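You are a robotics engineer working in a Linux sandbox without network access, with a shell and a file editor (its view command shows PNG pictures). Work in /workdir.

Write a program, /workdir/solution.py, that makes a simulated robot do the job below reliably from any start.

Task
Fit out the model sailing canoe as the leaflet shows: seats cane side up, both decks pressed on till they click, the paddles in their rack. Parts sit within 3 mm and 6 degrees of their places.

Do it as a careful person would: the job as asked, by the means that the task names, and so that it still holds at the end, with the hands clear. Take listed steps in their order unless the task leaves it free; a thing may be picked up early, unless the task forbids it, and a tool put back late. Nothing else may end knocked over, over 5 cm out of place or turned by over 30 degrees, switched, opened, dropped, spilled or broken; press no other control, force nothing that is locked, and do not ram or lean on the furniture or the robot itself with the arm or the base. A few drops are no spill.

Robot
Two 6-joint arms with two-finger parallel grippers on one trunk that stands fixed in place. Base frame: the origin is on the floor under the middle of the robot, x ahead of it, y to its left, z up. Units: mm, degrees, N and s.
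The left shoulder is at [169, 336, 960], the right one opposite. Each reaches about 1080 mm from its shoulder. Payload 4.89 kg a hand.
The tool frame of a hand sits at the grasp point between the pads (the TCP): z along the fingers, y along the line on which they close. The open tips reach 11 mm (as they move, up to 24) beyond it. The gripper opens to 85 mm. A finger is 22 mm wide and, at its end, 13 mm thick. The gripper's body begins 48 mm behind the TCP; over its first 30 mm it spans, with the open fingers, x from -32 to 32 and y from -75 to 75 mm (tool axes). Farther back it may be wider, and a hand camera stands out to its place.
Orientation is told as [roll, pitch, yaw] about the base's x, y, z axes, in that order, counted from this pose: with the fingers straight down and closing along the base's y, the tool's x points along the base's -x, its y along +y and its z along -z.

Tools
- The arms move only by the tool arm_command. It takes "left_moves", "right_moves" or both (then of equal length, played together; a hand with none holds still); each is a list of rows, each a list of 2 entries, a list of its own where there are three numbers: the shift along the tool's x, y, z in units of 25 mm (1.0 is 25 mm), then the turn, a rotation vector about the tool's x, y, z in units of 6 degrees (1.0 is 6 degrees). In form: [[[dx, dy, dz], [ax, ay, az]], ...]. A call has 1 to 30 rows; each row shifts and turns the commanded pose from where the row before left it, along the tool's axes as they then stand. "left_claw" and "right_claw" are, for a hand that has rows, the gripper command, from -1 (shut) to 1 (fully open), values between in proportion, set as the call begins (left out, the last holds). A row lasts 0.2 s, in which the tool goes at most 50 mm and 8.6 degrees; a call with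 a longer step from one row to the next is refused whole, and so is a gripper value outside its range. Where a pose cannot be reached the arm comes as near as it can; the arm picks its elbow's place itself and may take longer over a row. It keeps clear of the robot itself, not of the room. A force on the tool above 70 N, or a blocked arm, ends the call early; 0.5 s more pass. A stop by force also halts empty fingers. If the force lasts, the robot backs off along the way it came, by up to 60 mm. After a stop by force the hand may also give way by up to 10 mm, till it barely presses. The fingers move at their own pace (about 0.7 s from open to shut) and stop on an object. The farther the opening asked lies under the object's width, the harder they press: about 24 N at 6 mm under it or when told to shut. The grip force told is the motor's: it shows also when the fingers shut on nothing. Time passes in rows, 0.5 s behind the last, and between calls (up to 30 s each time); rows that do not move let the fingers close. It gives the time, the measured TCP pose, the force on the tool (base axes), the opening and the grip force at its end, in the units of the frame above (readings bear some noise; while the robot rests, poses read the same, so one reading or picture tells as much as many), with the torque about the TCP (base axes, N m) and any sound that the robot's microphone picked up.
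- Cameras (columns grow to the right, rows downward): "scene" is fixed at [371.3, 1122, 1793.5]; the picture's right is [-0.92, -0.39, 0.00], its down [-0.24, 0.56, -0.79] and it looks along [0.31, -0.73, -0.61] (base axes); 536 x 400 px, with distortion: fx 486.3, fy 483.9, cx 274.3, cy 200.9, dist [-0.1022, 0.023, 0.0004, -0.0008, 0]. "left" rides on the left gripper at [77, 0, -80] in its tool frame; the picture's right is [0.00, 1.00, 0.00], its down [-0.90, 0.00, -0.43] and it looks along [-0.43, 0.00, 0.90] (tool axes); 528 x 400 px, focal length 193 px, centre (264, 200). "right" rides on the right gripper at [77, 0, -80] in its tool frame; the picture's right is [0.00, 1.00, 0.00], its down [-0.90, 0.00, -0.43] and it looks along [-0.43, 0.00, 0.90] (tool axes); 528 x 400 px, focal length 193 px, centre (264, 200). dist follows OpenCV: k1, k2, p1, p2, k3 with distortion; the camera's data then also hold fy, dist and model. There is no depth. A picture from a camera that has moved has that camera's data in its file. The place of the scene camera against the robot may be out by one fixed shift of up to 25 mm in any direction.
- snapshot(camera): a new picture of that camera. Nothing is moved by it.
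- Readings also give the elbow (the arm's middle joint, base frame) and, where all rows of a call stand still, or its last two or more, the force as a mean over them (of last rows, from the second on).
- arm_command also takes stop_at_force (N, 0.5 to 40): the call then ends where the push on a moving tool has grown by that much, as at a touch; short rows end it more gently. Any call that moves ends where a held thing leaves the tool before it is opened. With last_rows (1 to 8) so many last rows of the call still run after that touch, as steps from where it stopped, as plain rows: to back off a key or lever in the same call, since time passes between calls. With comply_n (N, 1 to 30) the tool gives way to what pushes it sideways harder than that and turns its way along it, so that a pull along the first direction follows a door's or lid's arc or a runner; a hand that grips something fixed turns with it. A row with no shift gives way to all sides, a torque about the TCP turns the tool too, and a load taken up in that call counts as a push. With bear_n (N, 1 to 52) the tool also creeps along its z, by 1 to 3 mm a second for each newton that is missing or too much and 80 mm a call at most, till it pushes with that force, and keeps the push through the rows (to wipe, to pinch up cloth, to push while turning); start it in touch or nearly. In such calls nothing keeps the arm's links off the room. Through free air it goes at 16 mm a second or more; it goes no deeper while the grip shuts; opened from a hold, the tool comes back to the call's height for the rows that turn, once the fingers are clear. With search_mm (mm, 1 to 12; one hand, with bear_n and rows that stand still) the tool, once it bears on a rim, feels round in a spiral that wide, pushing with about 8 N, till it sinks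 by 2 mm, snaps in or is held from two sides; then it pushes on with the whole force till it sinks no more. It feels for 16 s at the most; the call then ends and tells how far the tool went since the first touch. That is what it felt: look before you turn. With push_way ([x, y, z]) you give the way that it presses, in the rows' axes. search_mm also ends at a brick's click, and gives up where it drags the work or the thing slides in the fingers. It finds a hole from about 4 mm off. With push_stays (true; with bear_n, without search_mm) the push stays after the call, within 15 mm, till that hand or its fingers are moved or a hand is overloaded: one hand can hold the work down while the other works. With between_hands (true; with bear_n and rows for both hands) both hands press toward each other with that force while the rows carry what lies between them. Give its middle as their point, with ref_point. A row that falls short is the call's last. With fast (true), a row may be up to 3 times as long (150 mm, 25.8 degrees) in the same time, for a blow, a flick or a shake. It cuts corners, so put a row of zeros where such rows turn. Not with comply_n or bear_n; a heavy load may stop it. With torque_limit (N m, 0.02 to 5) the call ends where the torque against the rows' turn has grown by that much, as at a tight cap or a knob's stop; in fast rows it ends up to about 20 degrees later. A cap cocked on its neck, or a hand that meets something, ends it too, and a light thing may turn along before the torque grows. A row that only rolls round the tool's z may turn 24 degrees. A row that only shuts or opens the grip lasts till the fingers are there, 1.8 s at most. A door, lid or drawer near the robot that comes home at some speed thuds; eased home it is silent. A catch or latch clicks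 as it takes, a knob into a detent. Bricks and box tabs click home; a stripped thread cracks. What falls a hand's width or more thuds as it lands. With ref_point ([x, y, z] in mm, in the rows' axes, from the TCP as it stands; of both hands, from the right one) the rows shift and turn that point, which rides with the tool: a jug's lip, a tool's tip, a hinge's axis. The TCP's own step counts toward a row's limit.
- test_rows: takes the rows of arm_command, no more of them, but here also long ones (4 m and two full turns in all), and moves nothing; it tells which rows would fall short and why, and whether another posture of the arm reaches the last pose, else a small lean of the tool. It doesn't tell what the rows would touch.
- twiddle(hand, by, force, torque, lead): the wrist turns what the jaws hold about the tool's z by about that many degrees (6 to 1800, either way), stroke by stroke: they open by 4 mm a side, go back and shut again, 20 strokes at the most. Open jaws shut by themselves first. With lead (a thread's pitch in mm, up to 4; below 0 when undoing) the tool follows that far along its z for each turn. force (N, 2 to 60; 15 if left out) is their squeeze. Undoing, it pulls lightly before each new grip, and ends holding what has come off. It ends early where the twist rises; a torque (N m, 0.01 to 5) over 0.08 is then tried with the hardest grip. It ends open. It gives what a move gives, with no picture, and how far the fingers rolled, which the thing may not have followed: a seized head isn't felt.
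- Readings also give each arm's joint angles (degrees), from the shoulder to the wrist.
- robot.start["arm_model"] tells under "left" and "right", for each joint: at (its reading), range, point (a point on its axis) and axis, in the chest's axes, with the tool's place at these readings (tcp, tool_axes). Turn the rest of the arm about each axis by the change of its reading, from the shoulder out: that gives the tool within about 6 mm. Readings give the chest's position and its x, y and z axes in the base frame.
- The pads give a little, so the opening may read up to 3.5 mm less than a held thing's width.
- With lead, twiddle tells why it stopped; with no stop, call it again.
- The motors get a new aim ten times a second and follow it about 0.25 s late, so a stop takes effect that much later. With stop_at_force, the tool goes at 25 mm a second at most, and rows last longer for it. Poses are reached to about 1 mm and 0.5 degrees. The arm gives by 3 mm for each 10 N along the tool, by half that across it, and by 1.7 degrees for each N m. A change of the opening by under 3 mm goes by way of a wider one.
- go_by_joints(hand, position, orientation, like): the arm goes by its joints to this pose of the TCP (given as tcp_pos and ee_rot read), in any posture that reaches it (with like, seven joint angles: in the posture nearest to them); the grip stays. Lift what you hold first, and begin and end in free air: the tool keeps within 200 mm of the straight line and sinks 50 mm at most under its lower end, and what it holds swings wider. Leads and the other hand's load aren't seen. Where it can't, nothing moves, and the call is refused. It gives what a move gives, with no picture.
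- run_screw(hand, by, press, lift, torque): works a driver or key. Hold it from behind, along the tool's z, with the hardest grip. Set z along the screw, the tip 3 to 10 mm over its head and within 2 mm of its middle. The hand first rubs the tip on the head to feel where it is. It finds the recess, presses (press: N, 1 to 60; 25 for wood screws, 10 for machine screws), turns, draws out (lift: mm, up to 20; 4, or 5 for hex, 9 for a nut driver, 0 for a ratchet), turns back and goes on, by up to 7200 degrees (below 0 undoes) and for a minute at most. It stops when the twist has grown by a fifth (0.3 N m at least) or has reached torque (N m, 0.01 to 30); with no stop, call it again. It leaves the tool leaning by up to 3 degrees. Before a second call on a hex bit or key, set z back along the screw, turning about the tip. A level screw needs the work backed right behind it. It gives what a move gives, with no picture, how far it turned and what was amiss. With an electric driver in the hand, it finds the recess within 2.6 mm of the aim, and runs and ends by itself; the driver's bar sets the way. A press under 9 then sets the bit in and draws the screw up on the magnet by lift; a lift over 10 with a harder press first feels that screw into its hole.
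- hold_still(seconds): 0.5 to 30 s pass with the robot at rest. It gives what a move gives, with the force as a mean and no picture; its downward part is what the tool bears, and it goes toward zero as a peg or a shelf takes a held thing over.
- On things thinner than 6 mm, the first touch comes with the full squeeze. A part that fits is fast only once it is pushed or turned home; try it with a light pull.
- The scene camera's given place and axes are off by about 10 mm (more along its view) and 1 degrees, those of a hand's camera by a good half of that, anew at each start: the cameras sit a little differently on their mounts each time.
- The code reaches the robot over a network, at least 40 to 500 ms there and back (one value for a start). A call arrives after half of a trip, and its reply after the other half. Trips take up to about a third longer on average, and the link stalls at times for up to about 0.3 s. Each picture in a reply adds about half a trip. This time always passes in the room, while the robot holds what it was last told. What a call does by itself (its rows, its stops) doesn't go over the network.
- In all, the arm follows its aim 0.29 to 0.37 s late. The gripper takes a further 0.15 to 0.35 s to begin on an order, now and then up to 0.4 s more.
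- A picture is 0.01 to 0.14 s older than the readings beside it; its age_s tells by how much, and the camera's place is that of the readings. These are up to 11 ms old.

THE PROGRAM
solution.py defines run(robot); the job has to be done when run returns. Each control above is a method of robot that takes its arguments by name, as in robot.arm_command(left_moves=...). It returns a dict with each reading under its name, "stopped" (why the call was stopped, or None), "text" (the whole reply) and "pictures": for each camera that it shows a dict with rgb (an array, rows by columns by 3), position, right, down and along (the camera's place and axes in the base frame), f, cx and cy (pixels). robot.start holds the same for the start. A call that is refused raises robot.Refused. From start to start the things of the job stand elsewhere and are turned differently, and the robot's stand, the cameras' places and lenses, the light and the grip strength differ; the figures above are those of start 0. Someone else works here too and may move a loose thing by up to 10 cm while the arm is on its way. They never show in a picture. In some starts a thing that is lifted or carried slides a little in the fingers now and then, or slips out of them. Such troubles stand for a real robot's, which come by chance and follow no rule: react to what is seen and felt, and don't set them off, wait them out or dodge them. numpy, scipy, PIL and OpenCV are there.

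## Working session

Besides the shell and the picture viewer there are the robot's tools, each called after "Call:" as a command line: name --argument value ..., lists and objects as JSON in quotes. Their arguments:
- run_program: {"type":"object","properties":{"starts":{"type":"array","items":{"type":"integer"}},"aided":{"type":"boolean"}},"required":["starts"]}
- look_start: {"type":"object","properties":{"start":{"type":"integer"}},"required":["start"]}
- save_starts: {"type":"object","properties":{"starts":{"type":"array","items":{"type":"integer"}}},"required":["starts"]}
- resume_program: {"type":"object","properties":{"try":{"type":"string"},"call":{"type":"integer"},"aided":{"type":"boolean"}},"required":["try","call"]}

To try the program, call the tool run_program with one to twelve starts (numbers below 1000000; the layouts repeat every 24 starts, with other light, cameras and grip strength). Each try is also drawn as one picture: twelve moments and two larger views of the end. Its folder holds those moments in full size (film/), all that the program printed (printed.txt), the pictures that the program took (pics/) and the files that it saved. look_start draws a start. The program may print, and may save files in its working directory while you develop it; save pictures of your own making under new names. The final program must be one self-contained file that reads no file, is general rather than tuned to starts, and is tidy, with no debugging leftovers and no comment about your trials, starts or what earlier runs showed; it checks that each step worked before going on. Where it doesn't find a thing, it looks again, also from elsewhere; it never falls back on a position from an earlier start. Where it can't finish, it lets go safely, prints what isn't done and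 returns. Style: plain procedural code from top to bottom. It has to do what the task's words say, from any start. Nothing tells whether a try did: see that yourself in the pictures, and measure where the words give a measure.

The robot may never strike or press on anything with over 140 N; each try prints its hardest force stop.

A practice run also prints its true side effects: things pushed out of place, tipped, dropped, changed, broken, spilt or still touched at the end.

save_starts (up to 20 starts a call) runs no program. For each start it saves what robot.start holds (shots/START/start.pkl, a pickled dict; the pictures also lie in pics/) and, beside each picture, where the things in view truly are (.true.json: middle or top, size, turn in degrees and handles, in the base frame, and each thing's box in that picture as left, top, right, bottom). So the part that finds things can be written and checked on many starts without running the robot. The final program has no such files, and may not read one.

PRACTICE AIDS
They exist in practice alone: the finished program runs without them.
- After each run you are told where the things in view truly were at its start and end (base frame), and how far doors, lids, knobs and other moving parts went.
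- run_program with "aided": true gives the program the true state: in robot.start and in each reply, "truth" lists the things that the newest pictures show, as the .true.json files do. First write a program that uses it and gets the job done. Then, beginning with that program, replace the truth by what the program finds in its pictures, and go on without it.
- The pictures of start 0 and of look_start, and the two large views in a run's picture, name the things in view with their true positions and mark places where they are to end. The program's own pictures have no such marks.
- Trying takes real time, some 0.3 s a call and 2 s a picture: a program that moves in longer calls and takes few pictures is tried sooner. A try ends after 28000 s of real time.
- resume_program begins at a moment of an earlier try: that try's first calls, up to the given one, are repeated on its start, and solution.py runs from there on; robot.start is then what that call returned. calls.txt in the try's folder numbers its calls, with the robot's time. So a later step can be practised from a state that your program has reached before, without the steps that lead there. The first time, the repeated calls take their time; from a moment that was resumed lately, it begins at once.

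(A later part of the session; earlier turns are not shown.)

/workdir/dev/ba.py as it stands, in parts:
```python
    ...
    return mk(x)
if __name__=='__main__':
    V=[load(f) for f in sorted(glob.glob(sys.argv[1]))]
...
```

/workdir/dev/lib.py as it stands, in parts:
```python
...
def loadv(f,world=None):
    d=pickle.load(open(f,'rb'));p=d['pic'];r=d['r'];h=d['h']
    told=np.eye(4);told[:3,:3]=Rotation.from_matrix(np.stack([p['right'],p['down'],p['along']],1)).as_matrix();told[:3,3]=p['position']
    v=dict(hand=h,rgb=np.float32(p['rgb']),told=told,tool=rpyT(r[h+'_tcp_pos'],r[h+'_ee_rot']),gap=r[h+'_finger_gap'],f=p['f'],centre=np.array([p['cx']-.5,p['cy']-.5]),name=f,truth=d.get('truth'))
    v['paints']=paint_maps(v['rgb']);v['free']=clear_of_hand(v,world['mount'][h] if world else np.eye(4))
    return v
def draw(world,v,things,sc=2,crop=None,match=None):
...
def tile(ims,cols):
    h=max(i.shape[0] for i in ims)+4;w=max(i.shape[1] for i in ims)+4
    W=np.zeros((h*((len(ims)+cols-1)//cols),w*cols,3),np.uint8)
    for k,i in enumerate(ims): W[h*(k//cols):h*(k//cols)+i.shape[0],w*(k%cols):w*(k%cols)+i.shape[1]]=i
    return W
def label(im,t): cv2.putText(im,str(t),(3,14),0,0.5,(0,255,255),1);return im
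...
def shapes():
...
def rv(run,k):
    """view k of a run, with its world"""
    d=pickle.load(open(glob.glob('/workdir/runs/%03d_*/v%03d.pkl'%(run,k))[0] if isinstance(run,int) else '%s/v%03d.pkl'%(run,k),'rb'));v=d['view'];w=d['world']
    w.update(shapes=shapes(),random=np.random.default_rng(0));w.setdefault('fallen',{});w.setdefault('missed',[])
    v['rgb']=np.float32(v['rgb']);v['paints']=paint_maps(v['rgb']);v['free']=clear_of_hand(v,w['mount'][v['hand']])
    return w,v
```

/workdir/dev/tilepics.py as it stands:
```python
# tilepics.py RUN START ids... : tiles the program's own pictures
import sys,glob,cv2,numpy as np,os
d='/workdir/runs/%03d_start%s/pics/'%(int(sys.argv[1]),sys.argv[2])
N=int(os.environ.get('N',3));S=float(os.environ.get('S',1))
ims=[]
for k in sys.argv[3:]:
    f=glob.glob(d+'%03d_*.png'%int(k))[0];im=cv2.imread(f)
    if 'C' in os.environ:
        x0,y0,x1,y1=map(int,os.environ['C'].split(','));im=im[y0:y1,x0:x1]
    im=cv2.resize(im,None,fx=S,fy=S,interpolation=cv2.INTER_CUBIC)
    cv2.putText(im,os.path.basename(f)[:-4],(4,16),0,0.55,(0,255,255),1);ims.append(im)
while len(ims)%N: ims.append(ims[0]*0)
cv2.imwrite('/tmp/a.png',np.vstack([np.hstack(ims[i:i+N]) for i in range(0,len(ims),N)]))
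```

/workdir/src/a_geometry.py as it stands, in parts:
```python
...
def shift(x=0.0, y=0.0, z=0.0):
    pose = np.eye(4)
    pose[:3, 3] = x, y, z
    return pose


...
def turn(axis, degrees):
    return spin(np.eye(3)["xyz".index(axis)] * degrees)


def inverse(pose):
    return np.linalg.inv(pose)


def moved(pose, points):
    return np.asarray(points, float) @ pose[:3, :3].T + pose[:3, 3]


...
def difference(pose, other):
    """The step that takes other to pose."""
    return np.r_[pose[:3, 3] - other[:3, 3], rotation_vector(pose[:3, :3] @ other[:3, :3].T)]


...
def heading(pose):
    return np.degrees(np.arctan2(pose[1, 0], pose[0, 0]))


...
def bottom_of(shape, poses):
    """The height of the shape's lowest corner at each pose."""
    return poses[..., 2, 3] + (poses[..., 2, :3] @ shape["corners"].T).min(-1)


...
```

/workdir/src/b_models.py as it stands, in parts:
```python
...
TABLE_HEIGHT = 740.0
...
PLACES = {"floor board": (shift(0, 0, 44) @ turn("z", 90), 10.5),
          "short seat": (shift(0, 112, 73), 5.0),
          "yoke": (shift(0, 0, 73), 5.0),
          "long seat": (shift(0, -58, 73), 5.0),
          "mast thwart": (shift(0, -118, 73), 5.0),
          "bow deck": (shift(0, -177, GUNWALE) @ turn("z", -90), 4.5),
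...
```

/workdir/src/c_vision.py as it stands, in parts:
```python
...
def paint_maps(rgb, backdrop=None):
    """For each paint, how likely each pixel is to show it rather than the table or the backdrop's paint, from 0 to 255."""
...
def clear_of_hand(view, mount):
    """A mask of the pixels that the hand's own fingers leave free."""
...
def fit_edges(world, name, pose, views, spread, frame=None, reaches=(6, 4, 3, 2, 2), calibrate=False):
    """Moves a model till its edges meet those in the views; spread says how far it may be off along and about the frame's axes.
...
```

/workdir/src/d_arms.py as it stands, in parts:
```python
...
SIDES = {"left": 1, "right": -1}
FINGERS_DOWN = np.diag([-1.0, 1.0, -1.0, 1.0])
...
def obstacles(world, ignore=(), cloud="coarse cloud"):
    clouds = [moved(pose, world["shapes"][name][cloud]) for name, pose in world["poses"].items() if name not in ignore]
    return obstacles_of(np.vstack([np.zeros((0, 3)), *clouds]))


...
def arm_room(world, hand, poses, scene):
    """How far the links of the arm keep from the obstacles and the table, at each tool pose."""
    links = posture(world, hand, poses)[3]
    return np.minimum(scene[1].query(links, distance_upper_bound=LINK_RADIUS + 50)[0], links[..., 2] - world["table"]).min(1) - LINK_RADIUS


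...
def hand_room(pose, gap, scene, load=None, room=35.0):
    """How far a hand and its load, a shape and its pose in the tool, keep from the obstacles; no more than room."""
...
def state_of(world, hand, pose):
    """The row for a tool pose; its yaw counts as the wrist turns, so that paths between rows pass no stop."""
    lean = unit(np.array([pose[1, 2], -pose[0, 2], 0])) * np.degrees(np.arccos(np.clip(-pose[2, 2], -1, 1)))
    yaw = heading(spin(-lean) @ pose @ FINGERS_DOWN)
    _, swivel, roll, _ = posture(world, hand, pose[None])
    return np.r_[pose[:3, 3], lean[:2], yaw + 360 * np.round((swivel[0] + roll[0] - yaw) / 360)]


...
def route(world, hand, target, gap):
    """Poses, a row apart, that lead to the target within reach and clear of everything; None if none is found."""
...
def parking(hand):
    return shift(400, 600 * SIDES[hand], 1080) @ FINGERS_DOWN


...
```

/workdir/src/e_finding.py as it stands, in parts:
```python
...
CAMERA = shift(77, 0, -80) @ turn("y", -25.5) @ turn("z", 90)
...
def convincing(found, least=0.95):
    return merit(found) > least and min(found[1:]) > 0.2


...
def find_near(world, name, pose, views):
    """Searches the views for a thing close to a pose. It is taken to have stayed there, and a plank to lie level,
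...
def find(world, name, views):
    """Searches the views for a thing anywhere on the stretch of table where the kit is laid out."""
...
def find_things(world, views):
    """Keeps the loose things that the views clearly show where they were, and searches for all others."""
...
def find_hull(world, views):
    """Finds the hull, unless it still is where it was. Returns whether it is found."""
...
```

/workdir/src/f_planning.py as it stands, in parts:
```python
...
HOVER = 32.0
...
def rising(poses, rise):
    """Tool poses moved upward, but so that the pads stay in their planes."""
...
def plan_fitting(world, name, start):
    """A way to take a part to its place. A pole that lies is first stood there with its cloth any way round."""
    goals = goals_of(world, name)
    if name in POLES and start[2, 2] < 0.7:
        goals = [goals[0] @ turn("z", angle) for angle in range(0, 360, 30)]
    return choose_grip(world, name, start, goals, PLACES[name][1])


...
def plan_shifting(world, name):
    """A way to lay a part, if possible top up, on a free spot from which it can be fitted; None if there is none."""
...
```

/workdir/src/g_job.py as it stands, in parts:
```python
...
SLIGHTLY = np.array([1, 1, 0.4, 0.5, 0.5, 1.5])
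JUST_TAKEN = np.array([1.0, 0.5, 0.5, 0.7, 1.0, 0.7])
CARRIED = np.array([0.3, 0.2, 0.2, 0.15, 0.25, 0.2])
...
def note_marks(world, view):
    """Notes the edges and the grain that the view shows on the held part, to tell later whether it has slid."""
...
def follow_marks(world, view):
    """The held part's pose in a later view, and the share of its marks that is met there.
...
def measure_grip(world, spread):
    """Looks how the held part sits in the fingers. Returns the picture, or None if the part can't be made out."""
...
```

```bash
cd /workdir/dev && export OMP_NUM_THREADS=1 OPENBLAS_NUM_THREADS=1; cat > lying.py <<'EOF'
from lib import *
d='/workdir/runs/026_start114'
w,v=rv(d,len(glob.glob(d+'/v*.pkl'))-1)
print(w.keys(), w['fitted'], w['poses']['hull'][:3,3], w['table'])
w['fitted'].remove('pennant'); w['put in'].discard('pennant'); w['missed']=[]
sh=w['shapes']['pennant']
def lie(x,y,yaw,side,roll=0):
    st=turn('x',90*side)@turn('z',roll)@shift(*-sh['middle'])
    return shift(x,y,w['table']-bottom_of(sh,st))@turn('z',yaw)@st
for side in (1,-1):
  for yaw in range(0,360,30):
    out=[]
    for roll in (0,-5*side):
        P=lie(858,10,yaw,side,roll); w['poses']['pennant']=P; w['fallen']['pennant']=P
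        t=time.time();p=plan_fitting(w,'pennant',P)
        out.append('None' if not p else '%s %.1f z%.0f %s'%(p['hand'],p['cost'],p['grip'][2,3],np.round(state_of(w,p['hand'],p['goal']@p['grip']))[3:]))
    print(side,yaw,'top dir',P[:3,2].round(1),'flag',P[:3,0].round(2),out,'%.1fs'%(time.time()-t))
EOF
python3 lying.py
```

```text
dict_keys(['chest', 'table', 'mount', 'poses', 'held', 'doubted', 'missed', 'fallen', 'put in', 'fitted', 'commanded', 'shapes', 'random']) ['floor board', 'short seat', 'yoke', 'long seat', 'mast thwart', 'bow deck', 'stern deck', 'aft paddle', 'fore paddle', 'mast', 'pennant'] [698.07  10.2  740.49] 740.4918348412125
1 0 top dir [ 0. -1.  0.] flag [ 1.   -0.   -0.09] ['right 3.4 z75 [-27. -47. 150.]', 'right 3.4 z75 [-23. -49. -25.]'] 0.2s
1 30 top dir [ 0.5 -0.9  0. ] flag [ 0.86  0.5  -0.09] ['right 3.9 z72 [-33. -57. -30.]', 'right 3.9 z72 [-28. -60. -25.]'] 0.1s
1 60 top dir [ 0.9 -0.5  0. ] flag [ 0.5   0.86 -0.09] ['None', 'None'] 0.1s
1 90 top dir [ 1. -0.  0.] flag [ 0.    1.   -0.09] ['None', 'None'] 0.1s
1 120 top dir [0.9 0.5 0. ] flag [-0.5   0.86 -0.09] ['None', 'None'] 0.1s
1 150 top dir [0.5 0.9 0. ] flag [-0.86  0.5  -0.09] ['None', 'None'] 0.1s
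1 180 top dir [0. 1. 0.] flag [-1.    0.   -0.09] ['left 3.0 z72 [-57.  33.  60.]', 'left 3.0 z72 [-60.  28.  65.]'] 0.1s
1 210 top dir [-0.5  0.9  0. ] flag [-0.86 -0.5  -0.09] ['None', 'None'] 0.8s
1 240 top dir [-0.9  0.5  0. ] flag [-0.5  -0.86 -0.09] ['None', 'None'] 0.4s
1 270 top dir [-1.  0.  0.] flag [-0.   -1.   -0.09] ['None', 'None'] 0.3s
1 300 top dir [-0.9 -0.5  0. ] flag [ 0.5  -0.86 -0.09] ['None', 'None'] 0.3s
1 330 top dir [-0.5 -0.9  0. ] flag [ 0.86 -0.5  -0.09] ['None', 'None'] 0.4s
-1 0 top dir [0. 1. 0.] flag [ 1.    0.   -0.09] ['None', 'None'] 0.4s
-1 30 top dir [-0.5  0.9  0. ] flag [ 0.86  0.5  -0.09] ['None', 'None'] 0.3s
-1 60 top dir [-0.9  0.5  0. ] flag [ 0.5   0.86 -0.09] ['None', 'None'] 0.4s
-1 90 top dir [-1.  0.  0.] flag [ 0.    1.   -0.09] ['None', 'None'] 0.7s
-1 120 top dir [-0.9 -0.5  0. ] flag [-0.5   0.86 -0.09] ['None', 'None'] 0.9s
-1 150 top dir [-0.5 -0.9  0. ] flag [-0.86  0.5  -0.09] ['None', 'None'] 1.3s
-1 180 top dir [-0. -1.  0.] flag [-1.    0.   -0.09] ['right 3.0 z72 [-33. -57. -30.]', 'right 3.0 z72 [-38. -54. 145.]'] 0.1s
-1 210 top dir [ 0.5 -0.9  0. ] flag [-0.86 -0.5  -0.09] ['None', 'None'] 0.1s
-1 240 top dir [ 0.9 -0.5  0. ] flag [-0.5  -0.86 -0.09] ['None', 'None'] 0.1s
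-1 270 top dir [ 1. -0.  0.] flag [-0.   -1.   -0.09] ['None', 'None'] 0.1s
-1 300 top dir [0.9 0.5 0. ] flag [ 0.5  -0.86 -0.09] ['None', 'None'] 0.1s
-1 330 top dir [0.5 0.9 0. ] flag [ 0.86 -0.5  -0.09] ['left 3.7 z72 [-57. -33. -60.]', 'left 3.7 z72 [-60. -28. -65.]'] 0.1s
```

```bash
cd /workdir/dev && export OMP_NUM_THREADS=1 OPENBLAS_NUM_THREADS=1; nproc; cat > lying.py <<'EOF'
from lib import *
d='/workdir/runs/026_start114'
w,v=rv(d,len(glob.glob(d+'/v*.pkl'))-1)
w['fitted'].remove('pennant'); w['put in'].discard('pennant'); w['missed']=[]
for n in ('rest','block','leaflet'): print(n,w['poses'][n][:3,3],heading(w['poses'][n]))
sh=w['shapes']['pennant']
def lie(x,y,yaw,side,roll=0):
    st=turn('x',90*side)@turn('z',roll)@shift(*-sh['middle'])
    return shift(x,y,w['table']-bottom_of(sh,st))@turn('z',yaw)@st
def put(w,hand,T,gap):
    w.setdefault('reading',{})
    w['reading'][hand+'_tcp_pos']=T[:3,3];w['reading'][hand+'_ee_rot']=Rotation.from_matrix((T@FINGERS_DOWN)[:3,:3]).as_euler('xyz',degrees=True);w['reading'][hand+'_finger_gap']=gap
for h in SIDES: put(w,h,parking(h),30)
for x,y,yaw in ((858,-50,180),(858,-70,180),(858,-70,178),(878,-70,180),(878,10,180),(878,14,182),(878,14,178),(878,14,185),(898,14,180),(898,-30,180)):
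    P=lie(x,y,yaw,1,-5); w['poses']['pennant']=P; w['fallen']['pennant']=P
    t=time.time();p=plan_fitting(w,'pennant',P)
    s='None'
    if p:
        T=rising(P@p['grip'],HOVER)
        r=route(w,p['hand'],T,p['opening'])
        s='%s %.1f z%.0f pick %s route %s room %.0f %.0f'%(p['hand'],p['cost'],p['grip'][2,3],np.round(state_of(w,p['hand'],P@p['grip'])),r and len(r),arm_room(w,p['hand'],T[None],obstacles(w))[0],hand_room(T,p['opening'],obstacles(w)))
    t1=time.time()-t
    q=plan_shifting(w,'pennant')
    print(x,y,yaw,s,'%.1fs'%t1,'| shift',q and (q['hand'],round(q['cost'],1),moved(q['goal'],sh['middle']).round(),q['goal'][:3,2].round(1)),'%.1fs'%(time.time()-t-t1))
EOF
python3 lying.py
```

```text
1
rest [908.97 285.94 740.24] 83.92633181487575
block [ 913.78 -296.3   740.53] -68.2522226253412
leaflet [1140.01  132.08  746.03] 7.319184081098535
858 -50 180 left 3.1 z72 pick [873. -15. 769. -24.   0. -90.] route 32 room 178 18 0.2s | shift ('right', np.float64(2.4), array([858., -70., 743.]), array([0., 1., 0.])) 0.9s
858 -70 180 left 3.3 z72 pick [873. -35. 769. -24.   0. -90.] route 37 room 178 28 0.2s | shift ('right', np.float64(2.4), array([858., -70., 743.]), array([0., 1., 0.])) 0.9s
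858 -70 178 left 3.4 z72 pick [875. -36. 769. -24.   1. -92.] route 32 room 178 29 0.2s | shift ('right', np.float64(2.4), array([858., -70., 743.]), array([0., 1., 0.])) 0.9s
878 -70 180 left 3.9 z72 pick [893. -35. 769. -24.   0. -90.] route 33 room 178 29 0.2s | shift ('right', np.float64(2.5), array([858., -70., 743.]), array([0., 1., 0.])) 0.9s
878 10 180 left 3.1 z72 pick [893.  45. 769. -24.   0. -90.] route 31 room 178 29 0.2s | shift ('left', np.float64(2.5), array([858.,  10., 743.]), array([0., 1., 0.])) 2.0s
878 14 182 left 3.0 z72 pick [892.  50. 769. -24.  -1. -88.] route 32 room 178 29 0.2s | shift ('left', np.float64(2.4), array([858.,  10., 743.]), array([0., 1., 0.])) 2.1s
878 14 178 left 3.1 z72 pick [895.  48. 769. -24.   1. -92.] route 32 room 178 29 0.2s | shift ('left', np.float64(2.5), array([858.,  10., 743.]), array([0., 1., 0.])) 2.0s
878 14 185 left 3.0 z72 pick [890.  50. 769. -24.  -2. -85.] route 32 room 178 29 0.2s | shift ('left', np.float64(2.4), array([858.,  10., 743.]), array([0., 1., 0.])) 2.0s
898 14 180 left 3.5 z72 pick [913.  49. 769. -24.   0. -90.] route 30 room 178 29 0.2s | shift ('left', np.float64(2.9), array([858.,  10., 743.]), array([0., 1., 0.])) 0.4s
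898 -30 180 left 3.8 z75 pick [913.   8. 768. -36.   0. -90.] route 33 room 45 29 0.2s | shift ('left', np.float64(3.5), array([858.,  10., 743.]), array([0., 1., 0.])) 0.4s
```

```bash
cd /workdir/dev && export OMP_NUM_THREADS=1 OPENBLAS_NUM_THREADS=1; sed -n '/^def clear_of_hand/,/^def /p;/^def camera_of/,/^def /p' ../src/c_vision.py; ls ../runs/033_start138/pics | grep png | head -24 | tr '\n' ' '; cat > replay.py <<'EOF'
from lib import *
import json
def pic(d,k,w,gap=30):
    f=glob.glob(d+'/pics/%03d_*.json'%k)[0];j=json.load(open(f));h='left' if 'left' in f else 'right'
    told=np.eye(4);told[:3,:3]=Rotation.from_matrix(np.stack([j['right'],j['down'],j['along']],1)).as_matrix();told[:3,3]=j['position']
    v=dict(hand=h,rgb=np.float32(cv2.imread(f[:-4]+'png')[...,::-1]),told=told,tool=told@inverse(CAMERA),gap=gap,f=j['f'],centre=np.array([j['cx']-.5,j['cy']-.5]),id=k)
    v['paints']=paint_maps(v['rgb']);v['free']=clear_of_hand(v,w['mount'][h]);return v
def ids(d): return sorted(int(os.path.basename(f)[:3]) for f in glob.glob(d+'/pics/*.json') if '/000_' not in f)
def put(w,hand,T,gap):
    w.setdefault('reading',{})
    w['reading'][hand+'_tcp_pos']=T[:3,3];w['reading'][hand+'_ee_rot']=Rotation.from_matrix((T@FINGERS_DOWN)[:3,:3]).as_euler('xyz',degrees=True);w['reading'][hand+'_finger_gap']=gap
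def start_world(d):
    global look,travel
    w={"chest":np.array([0,0,960.]),"table":TABLE_HEIGHT,"random":np.random.default_rng(0),"shapes":shapes(),"mount":{h:np.eye(4) for h in SIDES},"poses":{},"held":None,"doubted":np.eye(4),"missed":[],"fallen":{},"put in":set(),"fitted":[]}
    I=ids(d);vs=[pic(d,k,w,85) for k in I[:8]]
    import lib
    it=iter(I[8:16]);L,T=lib.look,lib.travel
    lib.look=lambda w,h:pic(d,next(it),w,85);lib.travel=lambda *a,**k:True
    find_hull(w,vs);find_things(w,vs)
    lib.look,lib.travel=L,T
    for h in SIDES: put(w,h,parking(h),30)
    return w
def save(w,f): pickle.dump({k:x for k,x in w.items() if k!='shapes'},open(f,'wb'))
def load(f): return dict(pickle.load(open(f,'rb')),shapes=shapes())
if __name__=='__main__':
    d='/workdir/runs/%03d_start%s'%(int(sys.argv[1]),sys.argv[2]);w=start_world(d);save(w,d+'/w0.pkl')
    for n,P in w['poses'].items(): print(n,P[:3,3],round(heading(P)))
    print([difference(m,np.eye(4)) for m in w['mount'].values()])
EOF
python3 replay.py 33 138
```

```text
def camera_of(world, view):
    return view["told"] @ world["mount"][view["hand"]]


def project(world, view, points):
def clear_of_hand(view, mount):
    """A mask of the pixels that the hand's own fingers leave free."""
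    mask = np.ones(view["rgb"].shape[:2], np.float32)
    to_camera = inverse(view["told"] @ mount) @ view["tool"]
    for middle, half in zip(*gripper_boxes(view["gap"])):
        if middle[2] > -90:
            local = moved(to_camera, middle + (half + 0.7) * box((-1, 1), (-1, 1), (-1, 1)))
            pixels = local[:, :2] / np.maximum(local[:, 2:], 5) * view["f"] + view["centre"]
            cv2.fillConvexPoly(mask, cv2.convexHull(pixels.round().astype(np.int32)), 0)
    mask[:3], mask[-3:], mask[:, :3], mask[:, -3:] = 0, 0, 0, 0
    return mask


def in_sight(world, view, points, ignore=()):
000_left.png 000_right.png 000_scene.png 002_left.png 005_left.png 007_left.png 010_left.png 014_right.png 016_right.png 019_right.png 021_right.png 024_right.png 026_right.png 029_right.png 031_right.png 035_left.png 038_left.png 040_left.png 043_left.png 046_left.png 050_left.png 054_right.png 060_left.png 064_left.png hull [697.55  10.33 740.64] 0
leaflet [1139.8   132.42  745.91] 7
rest [908.57 286.29 740.44] -96
block [ 913.07 -296.36  740.46] -68
mast [ 896.49 -254.53  746.49] 112
fore paddle [ 913.14 -296.34  746.46] 22
aft paddle [ 928.31 -334.43  746.42] 22
pennant [ 944.77 -375.77  746.39] -68
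floor board [840.92  14.13 745.17] -79
long seat [897.9  184.02 760.62] -6
short seat [800.91 442.93 744.25] 161
bow deck [ 652.55 -379.75  740.77] -139
stern deck [930.88 -23.47 740.74] 105
yoke [904.15 241.64 760.34] 174
mast thwart [957.27 379.07 754.8 ] -123
[array([-5.73,  0.21,  0.47,  0.24,  0.03, -0.4 ]), array([-5.86, -0.33,  7.12, -0.63, -0.04,  0.19])]
```

```bash
cd /workdir/dev && export OMP_NUM_THREADS=1 OPENBLAS_NUM_THREADS=1; cat > r138.py <<'EOF'
from replay import *
d='/workdir/runs/033_start138';w=load(d+'/w0.pkl')
for n in PLACES:
    if n!='pennant': w['poses'][n]=w['poses']['hull']@PLACES[n][0];w['fitted'].append(n);w['put in'].add(n)
sh=w['shapes']['pennant']
def lie(x,y,yaw,side,roll=0):
    st=turn('x',90*side)@turn('z',roll)@shift(*-sh['middle'])
    return shift(x,y,w['table']-bottom_of(sh,st))@turn('z',yaw)@st
for guess,ks,gap in (((858,-70),(589,591,594),14),((858,-70),(612,615,617),14),((880,-70),(626,628,630),0),((880,-70),(672,674,676),0),((900,-70),(685,687,689),0),((858,10),(708,714,716),10),((858,10),(745,748,750),0)):
    P=lie(*guess,180,1);w['poses']['pennant']=w['fallen']['pennant']=P
    vs=[pic(d,k,w,gap) for k in ks]
    f=find_near(w,'pennant',P,vs)
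    if not convincing(f,1.4): f=max(f,find(w,'pennant',vs),key=merit)
    P=w['poses']['pennant']=f[0]
    p=plan_fitting(w,'pennant',P)
    s='None'
    if p:
        T=rising(P@p['grip'],HOVER)
        r=route(w,p['hand'],T,p['opening'])
        s='%s %.1f z%.0f pick %s route %s room %.0f %.0f'%(p['hand'],p['cost'],p['grip'][2,3],np.round(state_of(w,p['hand'],P@p['grip'])),r and len(r),arm_room(w,p['hand'],T[None],obstacles(w))[0],hand_room(T,p['opening'],obstacles(w)))
    q=plan_shifting(w,'pennant')
    print(ks,moved(P,sh['middle']).round(1),'top',P[:3,2],'flag',P[:3,0],'pole z',moved(P,[(0,0,0),(0,0,75)])[:,2]-w['table'],np.round(f[1:],2),s,'| shift',q and (q['hand'],round(q['cost'],1),moved(q['goal'],sh['middle']).round(),q['goal'][:3,2].round(1)))
EOF
python3 r138.py
```

```text
(589, 591, 594) [856.3 -67.5 743. ] top [0.01 1.   0.01] flag [-1.    0.01  0.  ] pole z [2.17 2.58] [0.7  0.82] left 3.2 z72 pick [872. -33. 768. -24.   0. -91.] route 33 room 178 26 | shift ('right', np.float64(2.0), array([858.,  10., 744.]), array([ 0., -1.,  0.]))
(612, 615, 617) [857.  -71.4 742.7] top [-0.01  1.    0.  ] flag [-1.   -0.01 -0.01] pole z [2.17 2.22] [0.7 0.8] None | shift None
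(626, 628, 630) [880.9 -74.2 743. ] top [-0.06  1.   -0.  ] flag [-1.   -0.06  0.  ] pole z [2.46 2.21] [0.64 0.8 ] None | shift ('right', np.float64(3.0), array([858.,  10., 744.]), array([0., 1., 0.]))
(672, 674, 676) [877.6 -75.4 742.7] top [-0.43  0.9   0.  ] flag [-0.9  -0.43  0.01] pole z [1.91 2.01] [0.74 0.78] None | shift None
(685, 687, 689) [899.4 -70.4 742.8] top [-0.43  0.9   0.  ] flag [-0.9  -0.43 -0.  ] pole z [2.17 2.33] [0.71 0.85] None | shift ('left', np.float64(3.3), array([858.,  10., 744.]), array([0., 1., 0.]))
(708, 714, 716) [858.3   9.2 741.8] top [-0.02  1.    0.  ] flag [-1.   -0.02  0.01] pole z [1.03 1.05] [0.68 0.85] None | shift None
(745, 748, 750) [857.8   8.9 742.4] top [-0.02  1.    0.  ] flag [-1.   -0.02 -0.  ] pole z [1.82 1.88] [0.73 0.81] None | shift None
```

```bash
cd /workdir && export OMP_NUM_THREADS=1 OPENBLAS_NUM_THREADS=1; cat > dev/trace.py <<'EOF'
# trace.py RUN START : where the tool was at each picture
import glob,json,numpy as np,sys
d='/workdir/runs/%03d_start%s'%(int(sys.argv[1]),sys.argv[2])
calls=[l.split() for l in open(d+'/calls.txt')]
snaps=[(int(c[0]),float(c[1])) for c in calls if c[3]=='snapshot']
fs=[f for f in sorted(glob.glob(d+'/pics/*.json')) if '/000_' not in f]
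t0,t1=map(float,sys.argv[3:5]) if len(sys.argv)>3 else (0,1e9)
out=[]
for (n,t),f in zip(snaps,fs):
    j=json.load(open(f));R=np.c_[j['right'],j['down'],j['along']]
    c,s=np.cos(np.radians(25.5)),np.sin(np.radians(25.5))
    z=c*R[:,2]-s*R[:,1];x=-s*R[:,2]-c*R[:,1]
    p=np.array(j['position'])-77*x+80*z
    if t0<t<t1: out.append('%4d %s %s'%(t,f.split('/')[-1][:5],'%.0f,%.0f,%.0f'%tuple(p)))
print(' | '.join(out))
EOF
python3 dev/trace.py 33 139 100 2000
```

```text
 111 048_l 873,-106,823 |  126 054_r 917,-124,841 |  132 057_r 916,-116,841 |  142 061_r 928,-123,800 |  148 066_r 929,-124,769 |  152 068_r 928,-123,801 |  159 071_r 698,-41,841 |  161 073_r 697,-41,822 |  170 080_r 697,-41,809 |  177 085_r 674,-36,881 |  184 087_r 705,-52,880 |  194 091_l 831,311,827 |  199 094_l 811,331,822 |  209 097_l 824,282,822 |  213 100_l 806,296,811 |  220 104_l 816,305,779 |  223 106_l 807,296,811 |  228 109_l 701,72,863 |  231 111_l 702,73,845 |  237 115_l 701,72,837 |  244 120_l 709,80,882 |  249 122_l 698,97,878 |  252 124_l 867,210,831 |  259 127_l 861,163,831 |  263 129_l 846,174,830 |  268 131_l 874,184,812 |  275 136_l 873,183,779 |  278 138_l 873,182,812 |  283 140_l 698,-39,859 |  286 142_l 698,-40,841 |  292 147_l 699,-40,832 |  299 151_l 705,-28,887 |  304 153_l 699,-15,885 |  307 156_l 872,154,830 |  315 158_l 866,104,830 |  319 160_l 855,117,830 |  324 163_l 879,125,811 |  331 167_l 879,125,780 |  334 169_l 880,126,811 |  339 171_l 698,-98,859 |  341 174_l 699,-98,842 |  361 188_l 698,-97,833 |  368 192_l 708,-85,886 |  372 194_l 699,-72,883 |  379 196_l 861,60,814 |  384 199_l 848,54,850 |  393 202_l 854,78,849 |  401 204_l 861,63,802 |  408 209_l 860,62,770 |  411 211_l 861,63,802 |  416 213_l 704,-158,866 |  418 215_l 705,-158,848 |  449 232_l 704,-157,839 |  456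 237_l 713,-145,878 |  461 239_l 698,-130,875 |  464 241_l 659,-310,820 |  473 244_l 622,-333,818 |  486 249_r 658,-343,808 |  493 253_r 658,-343,776 |  496 255_r 659,-344,808 |  501 257_r 698,-216,878 |  503 259_r 698,-216,859 |  515 266_r 701,-224,900 |  519 268_r 697,-243,897 |  529 271_l 990,367,829 |  536 274_l 965,378,826 |  542 276_l 985,364,810 |  549 280_l 983,364,778 |  552 282_l 984,365,809 |  558 284_l 698,137,879 |  561 286_l 699,135,861 |  577 297_l 699,163,898 |  582 299_l 704,147,901 |  592 302_r 831,-419,880 |  603 306_r 887,-402,950 |  607 308_r 882,-400,921 |  614 312_r 882,-401,889 |  621 316_r 883,-405,921 |  629 318_r 781,67,941 |  632 321_r 780,69,924 |  652 335_r 780,69,918 |  657 338_r 780,69,941 |  660 340_r 780,69,923 |  669 346_r 780,70,904 |  678 350_r 725,58,896 |  692 353_l 723,83,895 |  704 357_r 824,-381,880 |  715 360_r 878,-363,949 |  725 363_r 878,-358,917 |  732 367_r 877,-359,886 |  740 371_r 878,-365,919 |  749 375_r 779,9,938 |  751 377_r 779,8,920 |  761 383_r 780,8,901 |  772 387_r 739,-32,897 |  782 390_r 780,9,965 |  785 392_r 684,-95,1002 |  795 396_r 722,-11,1011 |  799 398_r 697,-55,880 |  804 400_r 687,-45,881 |  807 402_r 701,-95,887 |  812 404_r 698,-121,884 |  815 406_r 830,-278,954 |  823 408_r 858,-259,959 |  828 410_r 867,-306,973 |  835 415_r 866,-307,941 |  844 419_r 869,-319,986 |  849 421_r 697,-157,1037 |  851 423_r 697,-157,1017 |  867 431_r 697,-157,974 |  876 436_r 705,-104,992 |  883 439_r 691,-100,992 |  897 442_r 887,-487,851 |  900 444_r 862,-488,841 |  905 446_r 895,-451,862 |  912 450_r 894,-450,831 |  919 454_r 894,-445,864 |  928 457_r 698,137,947 |  931 460_r 697,138,927 |  943 467_r 697,137,923 |  947 470_r 698,137,942 |  949 472_r 697,138,925 |  959 479_r 696,137,923 |  963 482_r 698,137,942 |  966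 484_r 698,137,924 |  986 499_r 699,137,923 |  990 502_r 698,137,944 |  993 504_r 698,135,924 | 1005 512_r 697,136,923 | 1009 515_r 697,137,943 | 1012 517_r 698,137,925 | 1024 525_r 697,138,923 | 1028 528_r 698,138,943 | 1030 530_r 696,137,925 | 1042 538_r 695,137,923 | 1046 541_r 698,137,943 | 1048 543_r 699,136,925 | 1059 550_r 699,138,923 | 1063 553_r 698,137,943 | 1066 555_r 695,136,924 | 1086 569_r 696,137,923 | 1091 573_r 697,137,944 | 1093 575_r 698,137,926 | 1106 583_r 697,138,923 | 1110 586_r 697,137,943 | 1113 588_r 696,138,925 | 1128 598_r 695,138,923 | 1132 601_r 697,137,943 | 1135 603_r 698,138,924 | 1151 615_r 698,136,923 | 1155 618_r 697,137,943 | 1158 620_r 695,137,924 | 1173 630_r 695,137,923 | 1177 633_r 698,137,943 | 1180 635_r 700,138,924 | 1194 644_r 699,137,923 | 1198 647_r 698,137,943 | 1201 649_r 696,135,926 | 1211 656_r 697,136,923 | 1215 659_r 697,137,943 | 1217 661_r 697,138,925 | 1234 672_r 697,138,923 | 1267 681_l 733,421,1032 | 1269 683_l 878,420,1031 | 1273 685_l 879,141,1031 | 1275 688_l 730,142,1031 | 1284 691_r 731,-419,1030 | 1286 693_r 880,-418,1032 | 1289 695_r 880,-139,1031 | 1292 697_r 728,-139,1031 | 1303 699_r 857,-64,833 | 1308 701_r 838,-52,876 | 1314 703_r 852,-32,878 | 1337 706_r 841,-58,813 | 1343 709_r 863,-20,815 | 1350 711_r 833,-27,858 | 1359 713_r 846,-69,799 | 1369 718_r 845,-69,765 | 1375 721_r 845,-69,799 | 1389 727_r 870,-99,815 | 1397 729_r 845,-142,816 | 1414 734_l 864,-121,820 | 1433 740_r 852,-155,801 | 1443 745_r 851,-156,767 | 1449 748_r 854,-155,800 | 1459 751_r 679,153,932 | 1461 753_r 679,150,918 | 1478 764_r 679,151,896 | 1488 769_r 654,122,923 | 1498 772_r 675,78,915 | 1508 776_r 696,134,942 | 1515 780_r 697,135,910 | 1522 784_r 697,138,942 | 1529 786_r 697,137,947 | 1532 788_r 699,137,928 | 1550 799_r 698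,138,910 | 1561 804_r 683,165,934 | 1574 808_l 685,184,928 | 1583 810_l 685,20,1003 | 1592 814_l 722,-68,1012
```

```bash
cd /workdir && export OMP_NUM_THREADS=1 OPENBLAS_NUM_THREADS=1; N=4 S=3 C=200,120,330,270 python3 dev/tilepics.py 33 139 446 450 454 457 460 467 472 479 499 538 569 672
```

```text
(no output)
```

View /tmp/a.png

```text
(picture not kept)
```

```bash
cd /workdir && sed -n '/^def rolling/,/^# .*moving parts/p' src/g_job.py; sed -n '/^def fit_edges/,/^def refined/p' src/c_vision.py | head -120
```

```text
def rolling(world):
    """How much more freely the held part turns than a flat one would: round handles roll, and the bow deck rocks on its knob's head."""
    name = world["held"]["name"]
    return np.array([0, 0, 0, name == "bow deck", 0, name in DECKS + POLES])


def contours(view):
    """For each pixel, the direction of the picture's edge there as a vector of twice the angle; short where it is faint."""
    logs = cv2.GaussianBlur(np.log(view["rgb"] + 12), (0, 0), 0.8)
    right, down = cv2.Sobel(logs, -1, 1, 0), cv2.Sobel(logs, -1, 0, 1)
    vectors = np.dstack([(right ** 2 - down ** 2).sum(2), (2 * right * down).sum(2)])
    return vectors / (np.linalg.norm(vectors, axis=2, keepdims=True) + 0.1)


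def note_marks(world, view):
    """Notes the edges and the grain that the view shows on the held part, to tell later whether it has slid."""
    held, camera, vectors = world["held"], camera_of(world, view), contours(view)
    shape, pose = world["shapes"][held["name"]], view["tool"] @ held["pose"]
    mask, corners = np.zeros_like(view["free"]), project(world, view, moved(pose, shape["corners"]))[0]
    for solid in shape["solids"]:
        cv2.fillConvexPoly(mask, cv2.convexHull(corners[solid].round().astype(np.int32)), 1)
    spots = np.argwhere(mask * cv2.erode(view["free"], np.ones((3, 3))) * (np.linalg.norm(vectors, axis=2) > 0.3))[:, ::-1]
    spots = spots[::len(spots) // 500 + 1]
    cloud = moved(pose, shape["cloud"])
    pixels, local = project(world, view, cloud[~hidden_by(shape, pose, camera[:3, 3], cloud)])
    depths = local[cKDTree(pixels).query(spots)[1], 2:]
    points = moved(camera, np.c_[(spots - view["centre"]) / view["f"] * depths, depths])
    seen = in_sight(world, view, points, [held["name"]])
    held["marks"] = moved(inverse(pose), points[seen]), sample(vectors, spots[seen]), inverse(camera) @ pose


def follow_marks(world, view):
    """The held part's pose in a later view, and the share of its marks that is met there.

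    Between the pads it can only slide, which it mostly does downward, and swing; a round handle may also roll.
    """
    points, vectors, relative = world["held"]["marks"]
    pads, image = pads_of(world, view), contours(view)
    before, finds = camera_of(world, view) @ relative, []
    for ways, wariness in ((SLIDING, 0), (ALONG_PADS + 2 * rolling(world), 0.06)):
        best = before
        for scale, count in ((3, 1500), (2, 500), (1, 300), (0.5, 200), (0.25, 100), (0.12, 100)):
            poses = np.array([best, *scattered(world, np.tile(best, (count, 1, 1)), scale * ways, pads)])
            pixels = project(world, view, points @ poses[:, :3, :3].transpose(0, 2, 1) + poses[:, None, :3, 3])[0]
            met = (sample(image, pixels) * vectors).sum((1, 2)) / ((vectors ** 2).sum() + 2)
            slides = poses @ inverse(before) @ pads - pads
            scores = met - np.linalg.norm(slides[:, :3, 3] * (0.02, 0.02, 0.004), axis=1) - 0.6 * np.linalg.norm(slides[:, :3, :3], axis=(1, 2))
            best = poses[scores.argmax()]
        finds.append((scores.max() - wariness, best, met[scores.argmax()]))
    return max(finds, key=lambda found: found[0])[1:]


def measure_grip(world, spread):
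    """Looks how the held part sits in the fingers. Returns the picture, or None if the part can't be made out."""
    held = world["held"]
    view = look(world, held["hand"])
    pose, share = follow_marks(world, view)
    pose, met = fit_edges(world, held["name"], pose, [view], spread + rolling(world), pads_of(world, view), reaches=(4, 3, 2, 2))
    if share < 0.2 and met < 0.6:
        return None
    world["poses"][held["name"]], held["pose"] = pose, inverse(view["tool"]) @ pose
    note_marks(world, view)
    return view


# ---------------------------------------------------------------- moving parts
def fit_edges(world, name, pose, views, spread, frame=None, reaches=(6, 4, 3, 2, 2), calibrate=False):
    """Moves a model till its edges meet those in the views; spread says how far it may be off along and about the frame's axes.

    With calibrate, the cameras' mounts are fitted too. Returns the pose and the share of edges that were met.
    """
    guess, hands = pose, list(world["mount"]) if calibrate else []
    frame = shift(*pose[:3, 3]) if frame is None else frame
    in_frame = np.kron(np.eye(2), frame[:3, :3].T)
    in_frame[:3, 3:] = frame[:3, :3].T @ np.radians(np.cross(np.eye(3), frame[:3, 3] - pose[:3, 3])).T
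    stiffness = in_frame.T @ np.diag(1 / np.square(spread)) @ in_frame
    mount_stiffness = 1 / np.square([6, 6, 8, 0.7, 0.7, 0.7])
    for reach in reaches:
        rows, offsets, weights, outlines = [], [], [], []
        for view in views:
            edges, outline = visible_edges(world, view, name, pose)
            offset, weight, lever, points = match_edges(world, view, pose, edges, outline, reach)
            row = np.zeros((len(points), 6 + 6 * len(hands)))
            row[:, :6] = np.c_[lever, np.radians(np.cross(points - pose[:3, 3], lever))]
            if calibrate:
                camera, column = camera_of(world, view), 6 + 6 * hands.index(view["hand"])
                row[:, column:column + 6] = -np.c_[lever @ camera[:3, :3],
                                                   np.radians(np.cross(points - camera[:3, 3], lever)) @ camera[:3, :3]]
            rows.append(row), offsets.append(offset), weights.append(weight), outlines.append(outline)
        rows, offsets, weights = np.vstack(rows), np.concatenate(offsets), np.concatenate(weights)
        prior = np.zeros((rows.shape[1],) * 2)
        prior[:6, :6] = stiffness
        prior[6:, 6:] = np.diag(np.tile(mount_stiffness, len(hands)))
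        drift = np.concatenate([difference(pose, guess), *(difference(world["mount"][hand], np.eye(4)) for hand in hands)])
        step = np.zeros(len(drift))
        for scale in (reach / 2, reach / 3, reach / 4, reach / 5):
            weighted = rows.T * weights / (1 + ((offsets - rows @ step) / scale) ** 2)
            step = np.linalg.solve(weighted @ rows + prior, weighted @ offsets - prior @ drift)
        pose = nudged(pose, step[:6])
        for index, hand in enumerate(hands, 1):
            world["mount"][hand] = world["mount"][hand] @ nudged(np.eye(4), step[6 * index:6 * index + 6])
    met = (np.exp(-((offsets - rows @ step) / 0.8) ** 2) * np.minimum(weights / 0.15, 1))[np.concatenate(outlines)]
    return pose, met.sum() / (len(met) + 5)


def silhouettes(world, view, names):
    """The outline in the view and the paint of each solid of those things, the lowest first."""
    found = []
    for name in names:
        shape = world["shapes"][name]
        corners = moved(world["poses"][name], shape["corners"])
        pixels, local = project(world, view, corners)
        found += [(corners[solid, 2].mean(), cv2.convexHull(pixels[solid].round().astype(np.int32)), paint)
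                  for solid, paint in zip(shape["solids"], shape["paints"]) if local[solid, 2].min() > 5]
    return [one[1:] for one in sorted(found, key=lambda one: one[0])]


def colour_evidence(world, name, view, behind):
    """Paint maps running from -128 to 127, and 0 where the hand or one of the known things may be in the way.

    A fallen part may lie anywhere, so for it a paint counts only where the things behind don't explain it.
    """
    mask, paints, others = np.int8(view["free"]), view["paints"], [other for other in world["poses"] if other != name]
    for outline, _ in silhouettes(world, view, [other for other in others if other not in behind]):
        cv2.fillConvexPoly(mask, outline, 0)
        cv2.polylines(mask, [outline], True, 0, 2)
    if name in world["fallen"]:
        backdrop = np.zeros(mask.shape, np.uint8)
        for outline, paint in silhouettes(world, view, [other for other in others if other in behind]):
            cv2.fillConvexPoly(backdrop, outline, paint)
        paints = paint_maps(view["rgb"], backdrop)
    return mask * (paints - 128).view(np.int8), mask


def colour_scores(world, name, poses, views, evidence):
    """How well each pose covers the thing's paint and leaves none of it just outside: 1 at best, poor if hidden or in the table."""
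    if len(poses) > 500:
        return np.concatenate([colour_scores(world, name, half, views, evidence) for half in np.array_split(poses, 2)])
    faces, edges = world["shapes"][name]["few faces"], world["shapes"][name]["few edges"]
    points = np.vstack([faces[:, :3], halo_of(edges)])
    points, paints = np.float32(np.c_[points, np.ones(len(points))].T), np.r_[faces[:, 7], edges[:, 12]].astype(int)
    middles = poses[:, :3] @ np.r_[world["shapes"][name]["middle"], 1]
    total, seen, faces_seen = np.zeros((3, len(poses)))
    for view, (maps, mask) in zip(views, evidence):
        pixels, local = project(world, view, middles)
        margin = world["shapes"][name]["radius"] * view["f"] / np.maximum(local[:, 2:], 1)
        shown = (np.abs(pixels - view["centre"]) < view["centre"] + margin).all(1) & (local[:, 2] > 20)
        relative = inverse(camera_of(world, view)) @ poses[shown]
        eyes = -np.einsum("nji,nj->ni", relative[:, :3, :3], relative[:, :3, 3])
        area = np.maximum(eyes @ faces[:, 3:6].T - (faces[:, :3] * faces[:, 3:6]).sum(1), 0)
        left, right = (eyes @ normal.T > (edges[:, :3] * normal).sum(1) for normal in (edges[:, 6:9], edges[:, 9:12]))
        halo = left != right
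        weights = np.c_[area * (0.65 / (area.sum(1, keepdims=True) + 1e-6)), halo * (-0.35 / (halo.sum(1, keepdims=True) + 1e-6))]
        x, y, z = (np.float32(relative[:, axis]) @ points for axis in range(3))
        scale = np.float32(view["f"]) / np.maximum(z, 1)
        columns = np.clip(x * scale + np.float32(view["centre"][0] + 0.5), 0, mask.shape[1] - 1).astype(np.int32)
        rows = np.clip(y * scale + np.float32(view["centre"][1] + 0.5), 0, mask.shape[0] - 1).astype(np.int32)
        spots = rows * mask.shape[1] + columns
        total[shown] += (weights * maps.take(spots + paints * mask.size)).sum(1) / 127
        weights = np.abs(weights) * mask.take(spots)
        seen[shown] += weights.sum(1)
        faces_seen[shown] += weights[:, :len(faces)].sum(1)
    enough, sunk = min(len(views), 3), np.maximum(world["table"] - 6 - bottom_of(world["shapes"][name], poses), 0)
    return (total - np.maximum(0.25 * enough - faces_seen, 0)) / (0.8 * seen + 0.2 * enough) - sunk / 50


def scattered(world, poses, spread, frame=None):
    """Each pose with a random step along and about the frame's axes; without one, about the pose's own origin."""
    steps = np.tile(np.eye(4), (len(poses), 1, 1))
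    frames = steps.copy()
    frames[:, :3, 3] = poses[:, :3, 3]
    frames = frames if frame is None else frame
    steps[:, :3, 3] = world["random"].normal(size=(len(poses), 3)) * spread[:3]
    steps[:, :3, :3] = Rotation.from_rotvec(world["random"].normal(size=(len(poses), 3)) * spread[3:], degrees=True).as_matrix()
    return frames @ steps @ inverse(frames) @ poses


def best_distinct(poses, scores, count, distance, angle):
    chosen, scores = [], scores.copy()
    while len(chosen) < count and np.isfinite(scores).any():
        best = poses[scores.argmax()]
        chosen.append(best)
        aligned = (poses[:, :3, :3] * best[:3, :3]).sum((1, 2)) > 1 + 2 * np.cos(np.radians(angle))
        scores[aligned & (np.linalg.norm(poses[:, :3, 3] - best[:3, 3], axis=1) < distance)] = -np.inf
    return np.array(chosen)
```

```bash
cd /workdir/dev && export OMP_NUM_THREADS=1 OPENBLAS_NUM_THREADS=1; python3 replay.py 33 139 | tail -1; cat > r139.py <<'EOF'
from replay import *
import lib
d='/workdir/runs/033_start139';w=load(d+'/w0.pkl')
for n in PLACES:
    if n!='pennant': w['poses'][n]=w['poses']['hull']@PLACES[n][0];w['fitted'].append(n);w['put in'].add(n)
n='pennant'
vs=[pic(d,k,w,16) for k in (442,444)]
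P=find_near(w,n,w['poses'][n],vs)[0]
v=pic(d,446,w,18);P=w['poses'][n]=fit_edges(w,n,P,vs+[v],SLIGHTLY,reaches=(3,2,2))[0]
v=pic(d,450,w,5.5)
w['held']=dict(name=n,hand='right',pose=inverse(v['tool'])@P,width=6)
note_marks(w,v);H0=w['held']['pose']
ims=[draw(w,v,{n:P},4,130)]
for k,sp in ((454,JUST_TAKEN),(457,CARRIED),(460,CARRIED),(470,CARRIED),(472,CARRIED),(482,CARRIED),(484,CARRIED)):
    v=pic(d,k,w,5.5);lib.look=lambda w,h:v
    w['poses'][n]=v['tool']@w['held']['pose']
    pm,share=follow_marks(w,v)
    r=measure_grip(w,sp)
    print(k,'share %.2f'%share,'marks',difference(inverse(v['tool'])@pm,H0),'final',difference(w['held']['pose'],H0),r is not None)
    ims.append(label(draw(w,v,{n:w['poses'][n]},4,130),k))
cv2.imwrite('/tmp/a.png',tile(ims,3))
EOF
python3 r139.py
```

```text
[array([-4.91, -1.98, -5.03, -0.3 , -0.1 , -0.43]), array([-1.46, -0.63, -6.09, -0.  , -0.05,  0.38])]
454 share 0.80 marks [-0. -0.  0.  0. -0. -0.] final [-0.57  0.14 -0.03 -0.04 -0.25 -0.06] True
457 share 0.67 marks [-0.69  0.14 -1.61 -0.04 -0.25 -0.06] final [-0.77 -0.02 -1.56  0.01 -0.26 -0.13] True
460 share 0.81 marks [-6.98  0.11 -3.71  0.06 -5.68 -2.82] final [-6.81 -0.06 -3.72  0.1  -5.64 -2.43] True
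470 share 0.63 marks [-6.81 -0.06 -3.72  0.1  -5.64 -2.43] final [-6.81 -0.04 -3.72  0.09 -5.64 -2.45] True
472 share 0.78 marks [-6.81 -0.04 -3.72  0.09 -5.64 -2.45] final [-6.8  -0.   -3.72  0.08 -5.64 -2.46] True
482 share 0.78 marks [-6.8  -0.   -3.72  0.08 -5.64 -2.46] final [-6.8   0.04 -3.72  0.07 -5.63 -2.52] True
484 share 0.69 marks [-6.8   0.04 -3.72  0.07 -5.63 -2.52] final [-6.8   0.02 -3.72  0.08 -5.63 -2.51] True
```

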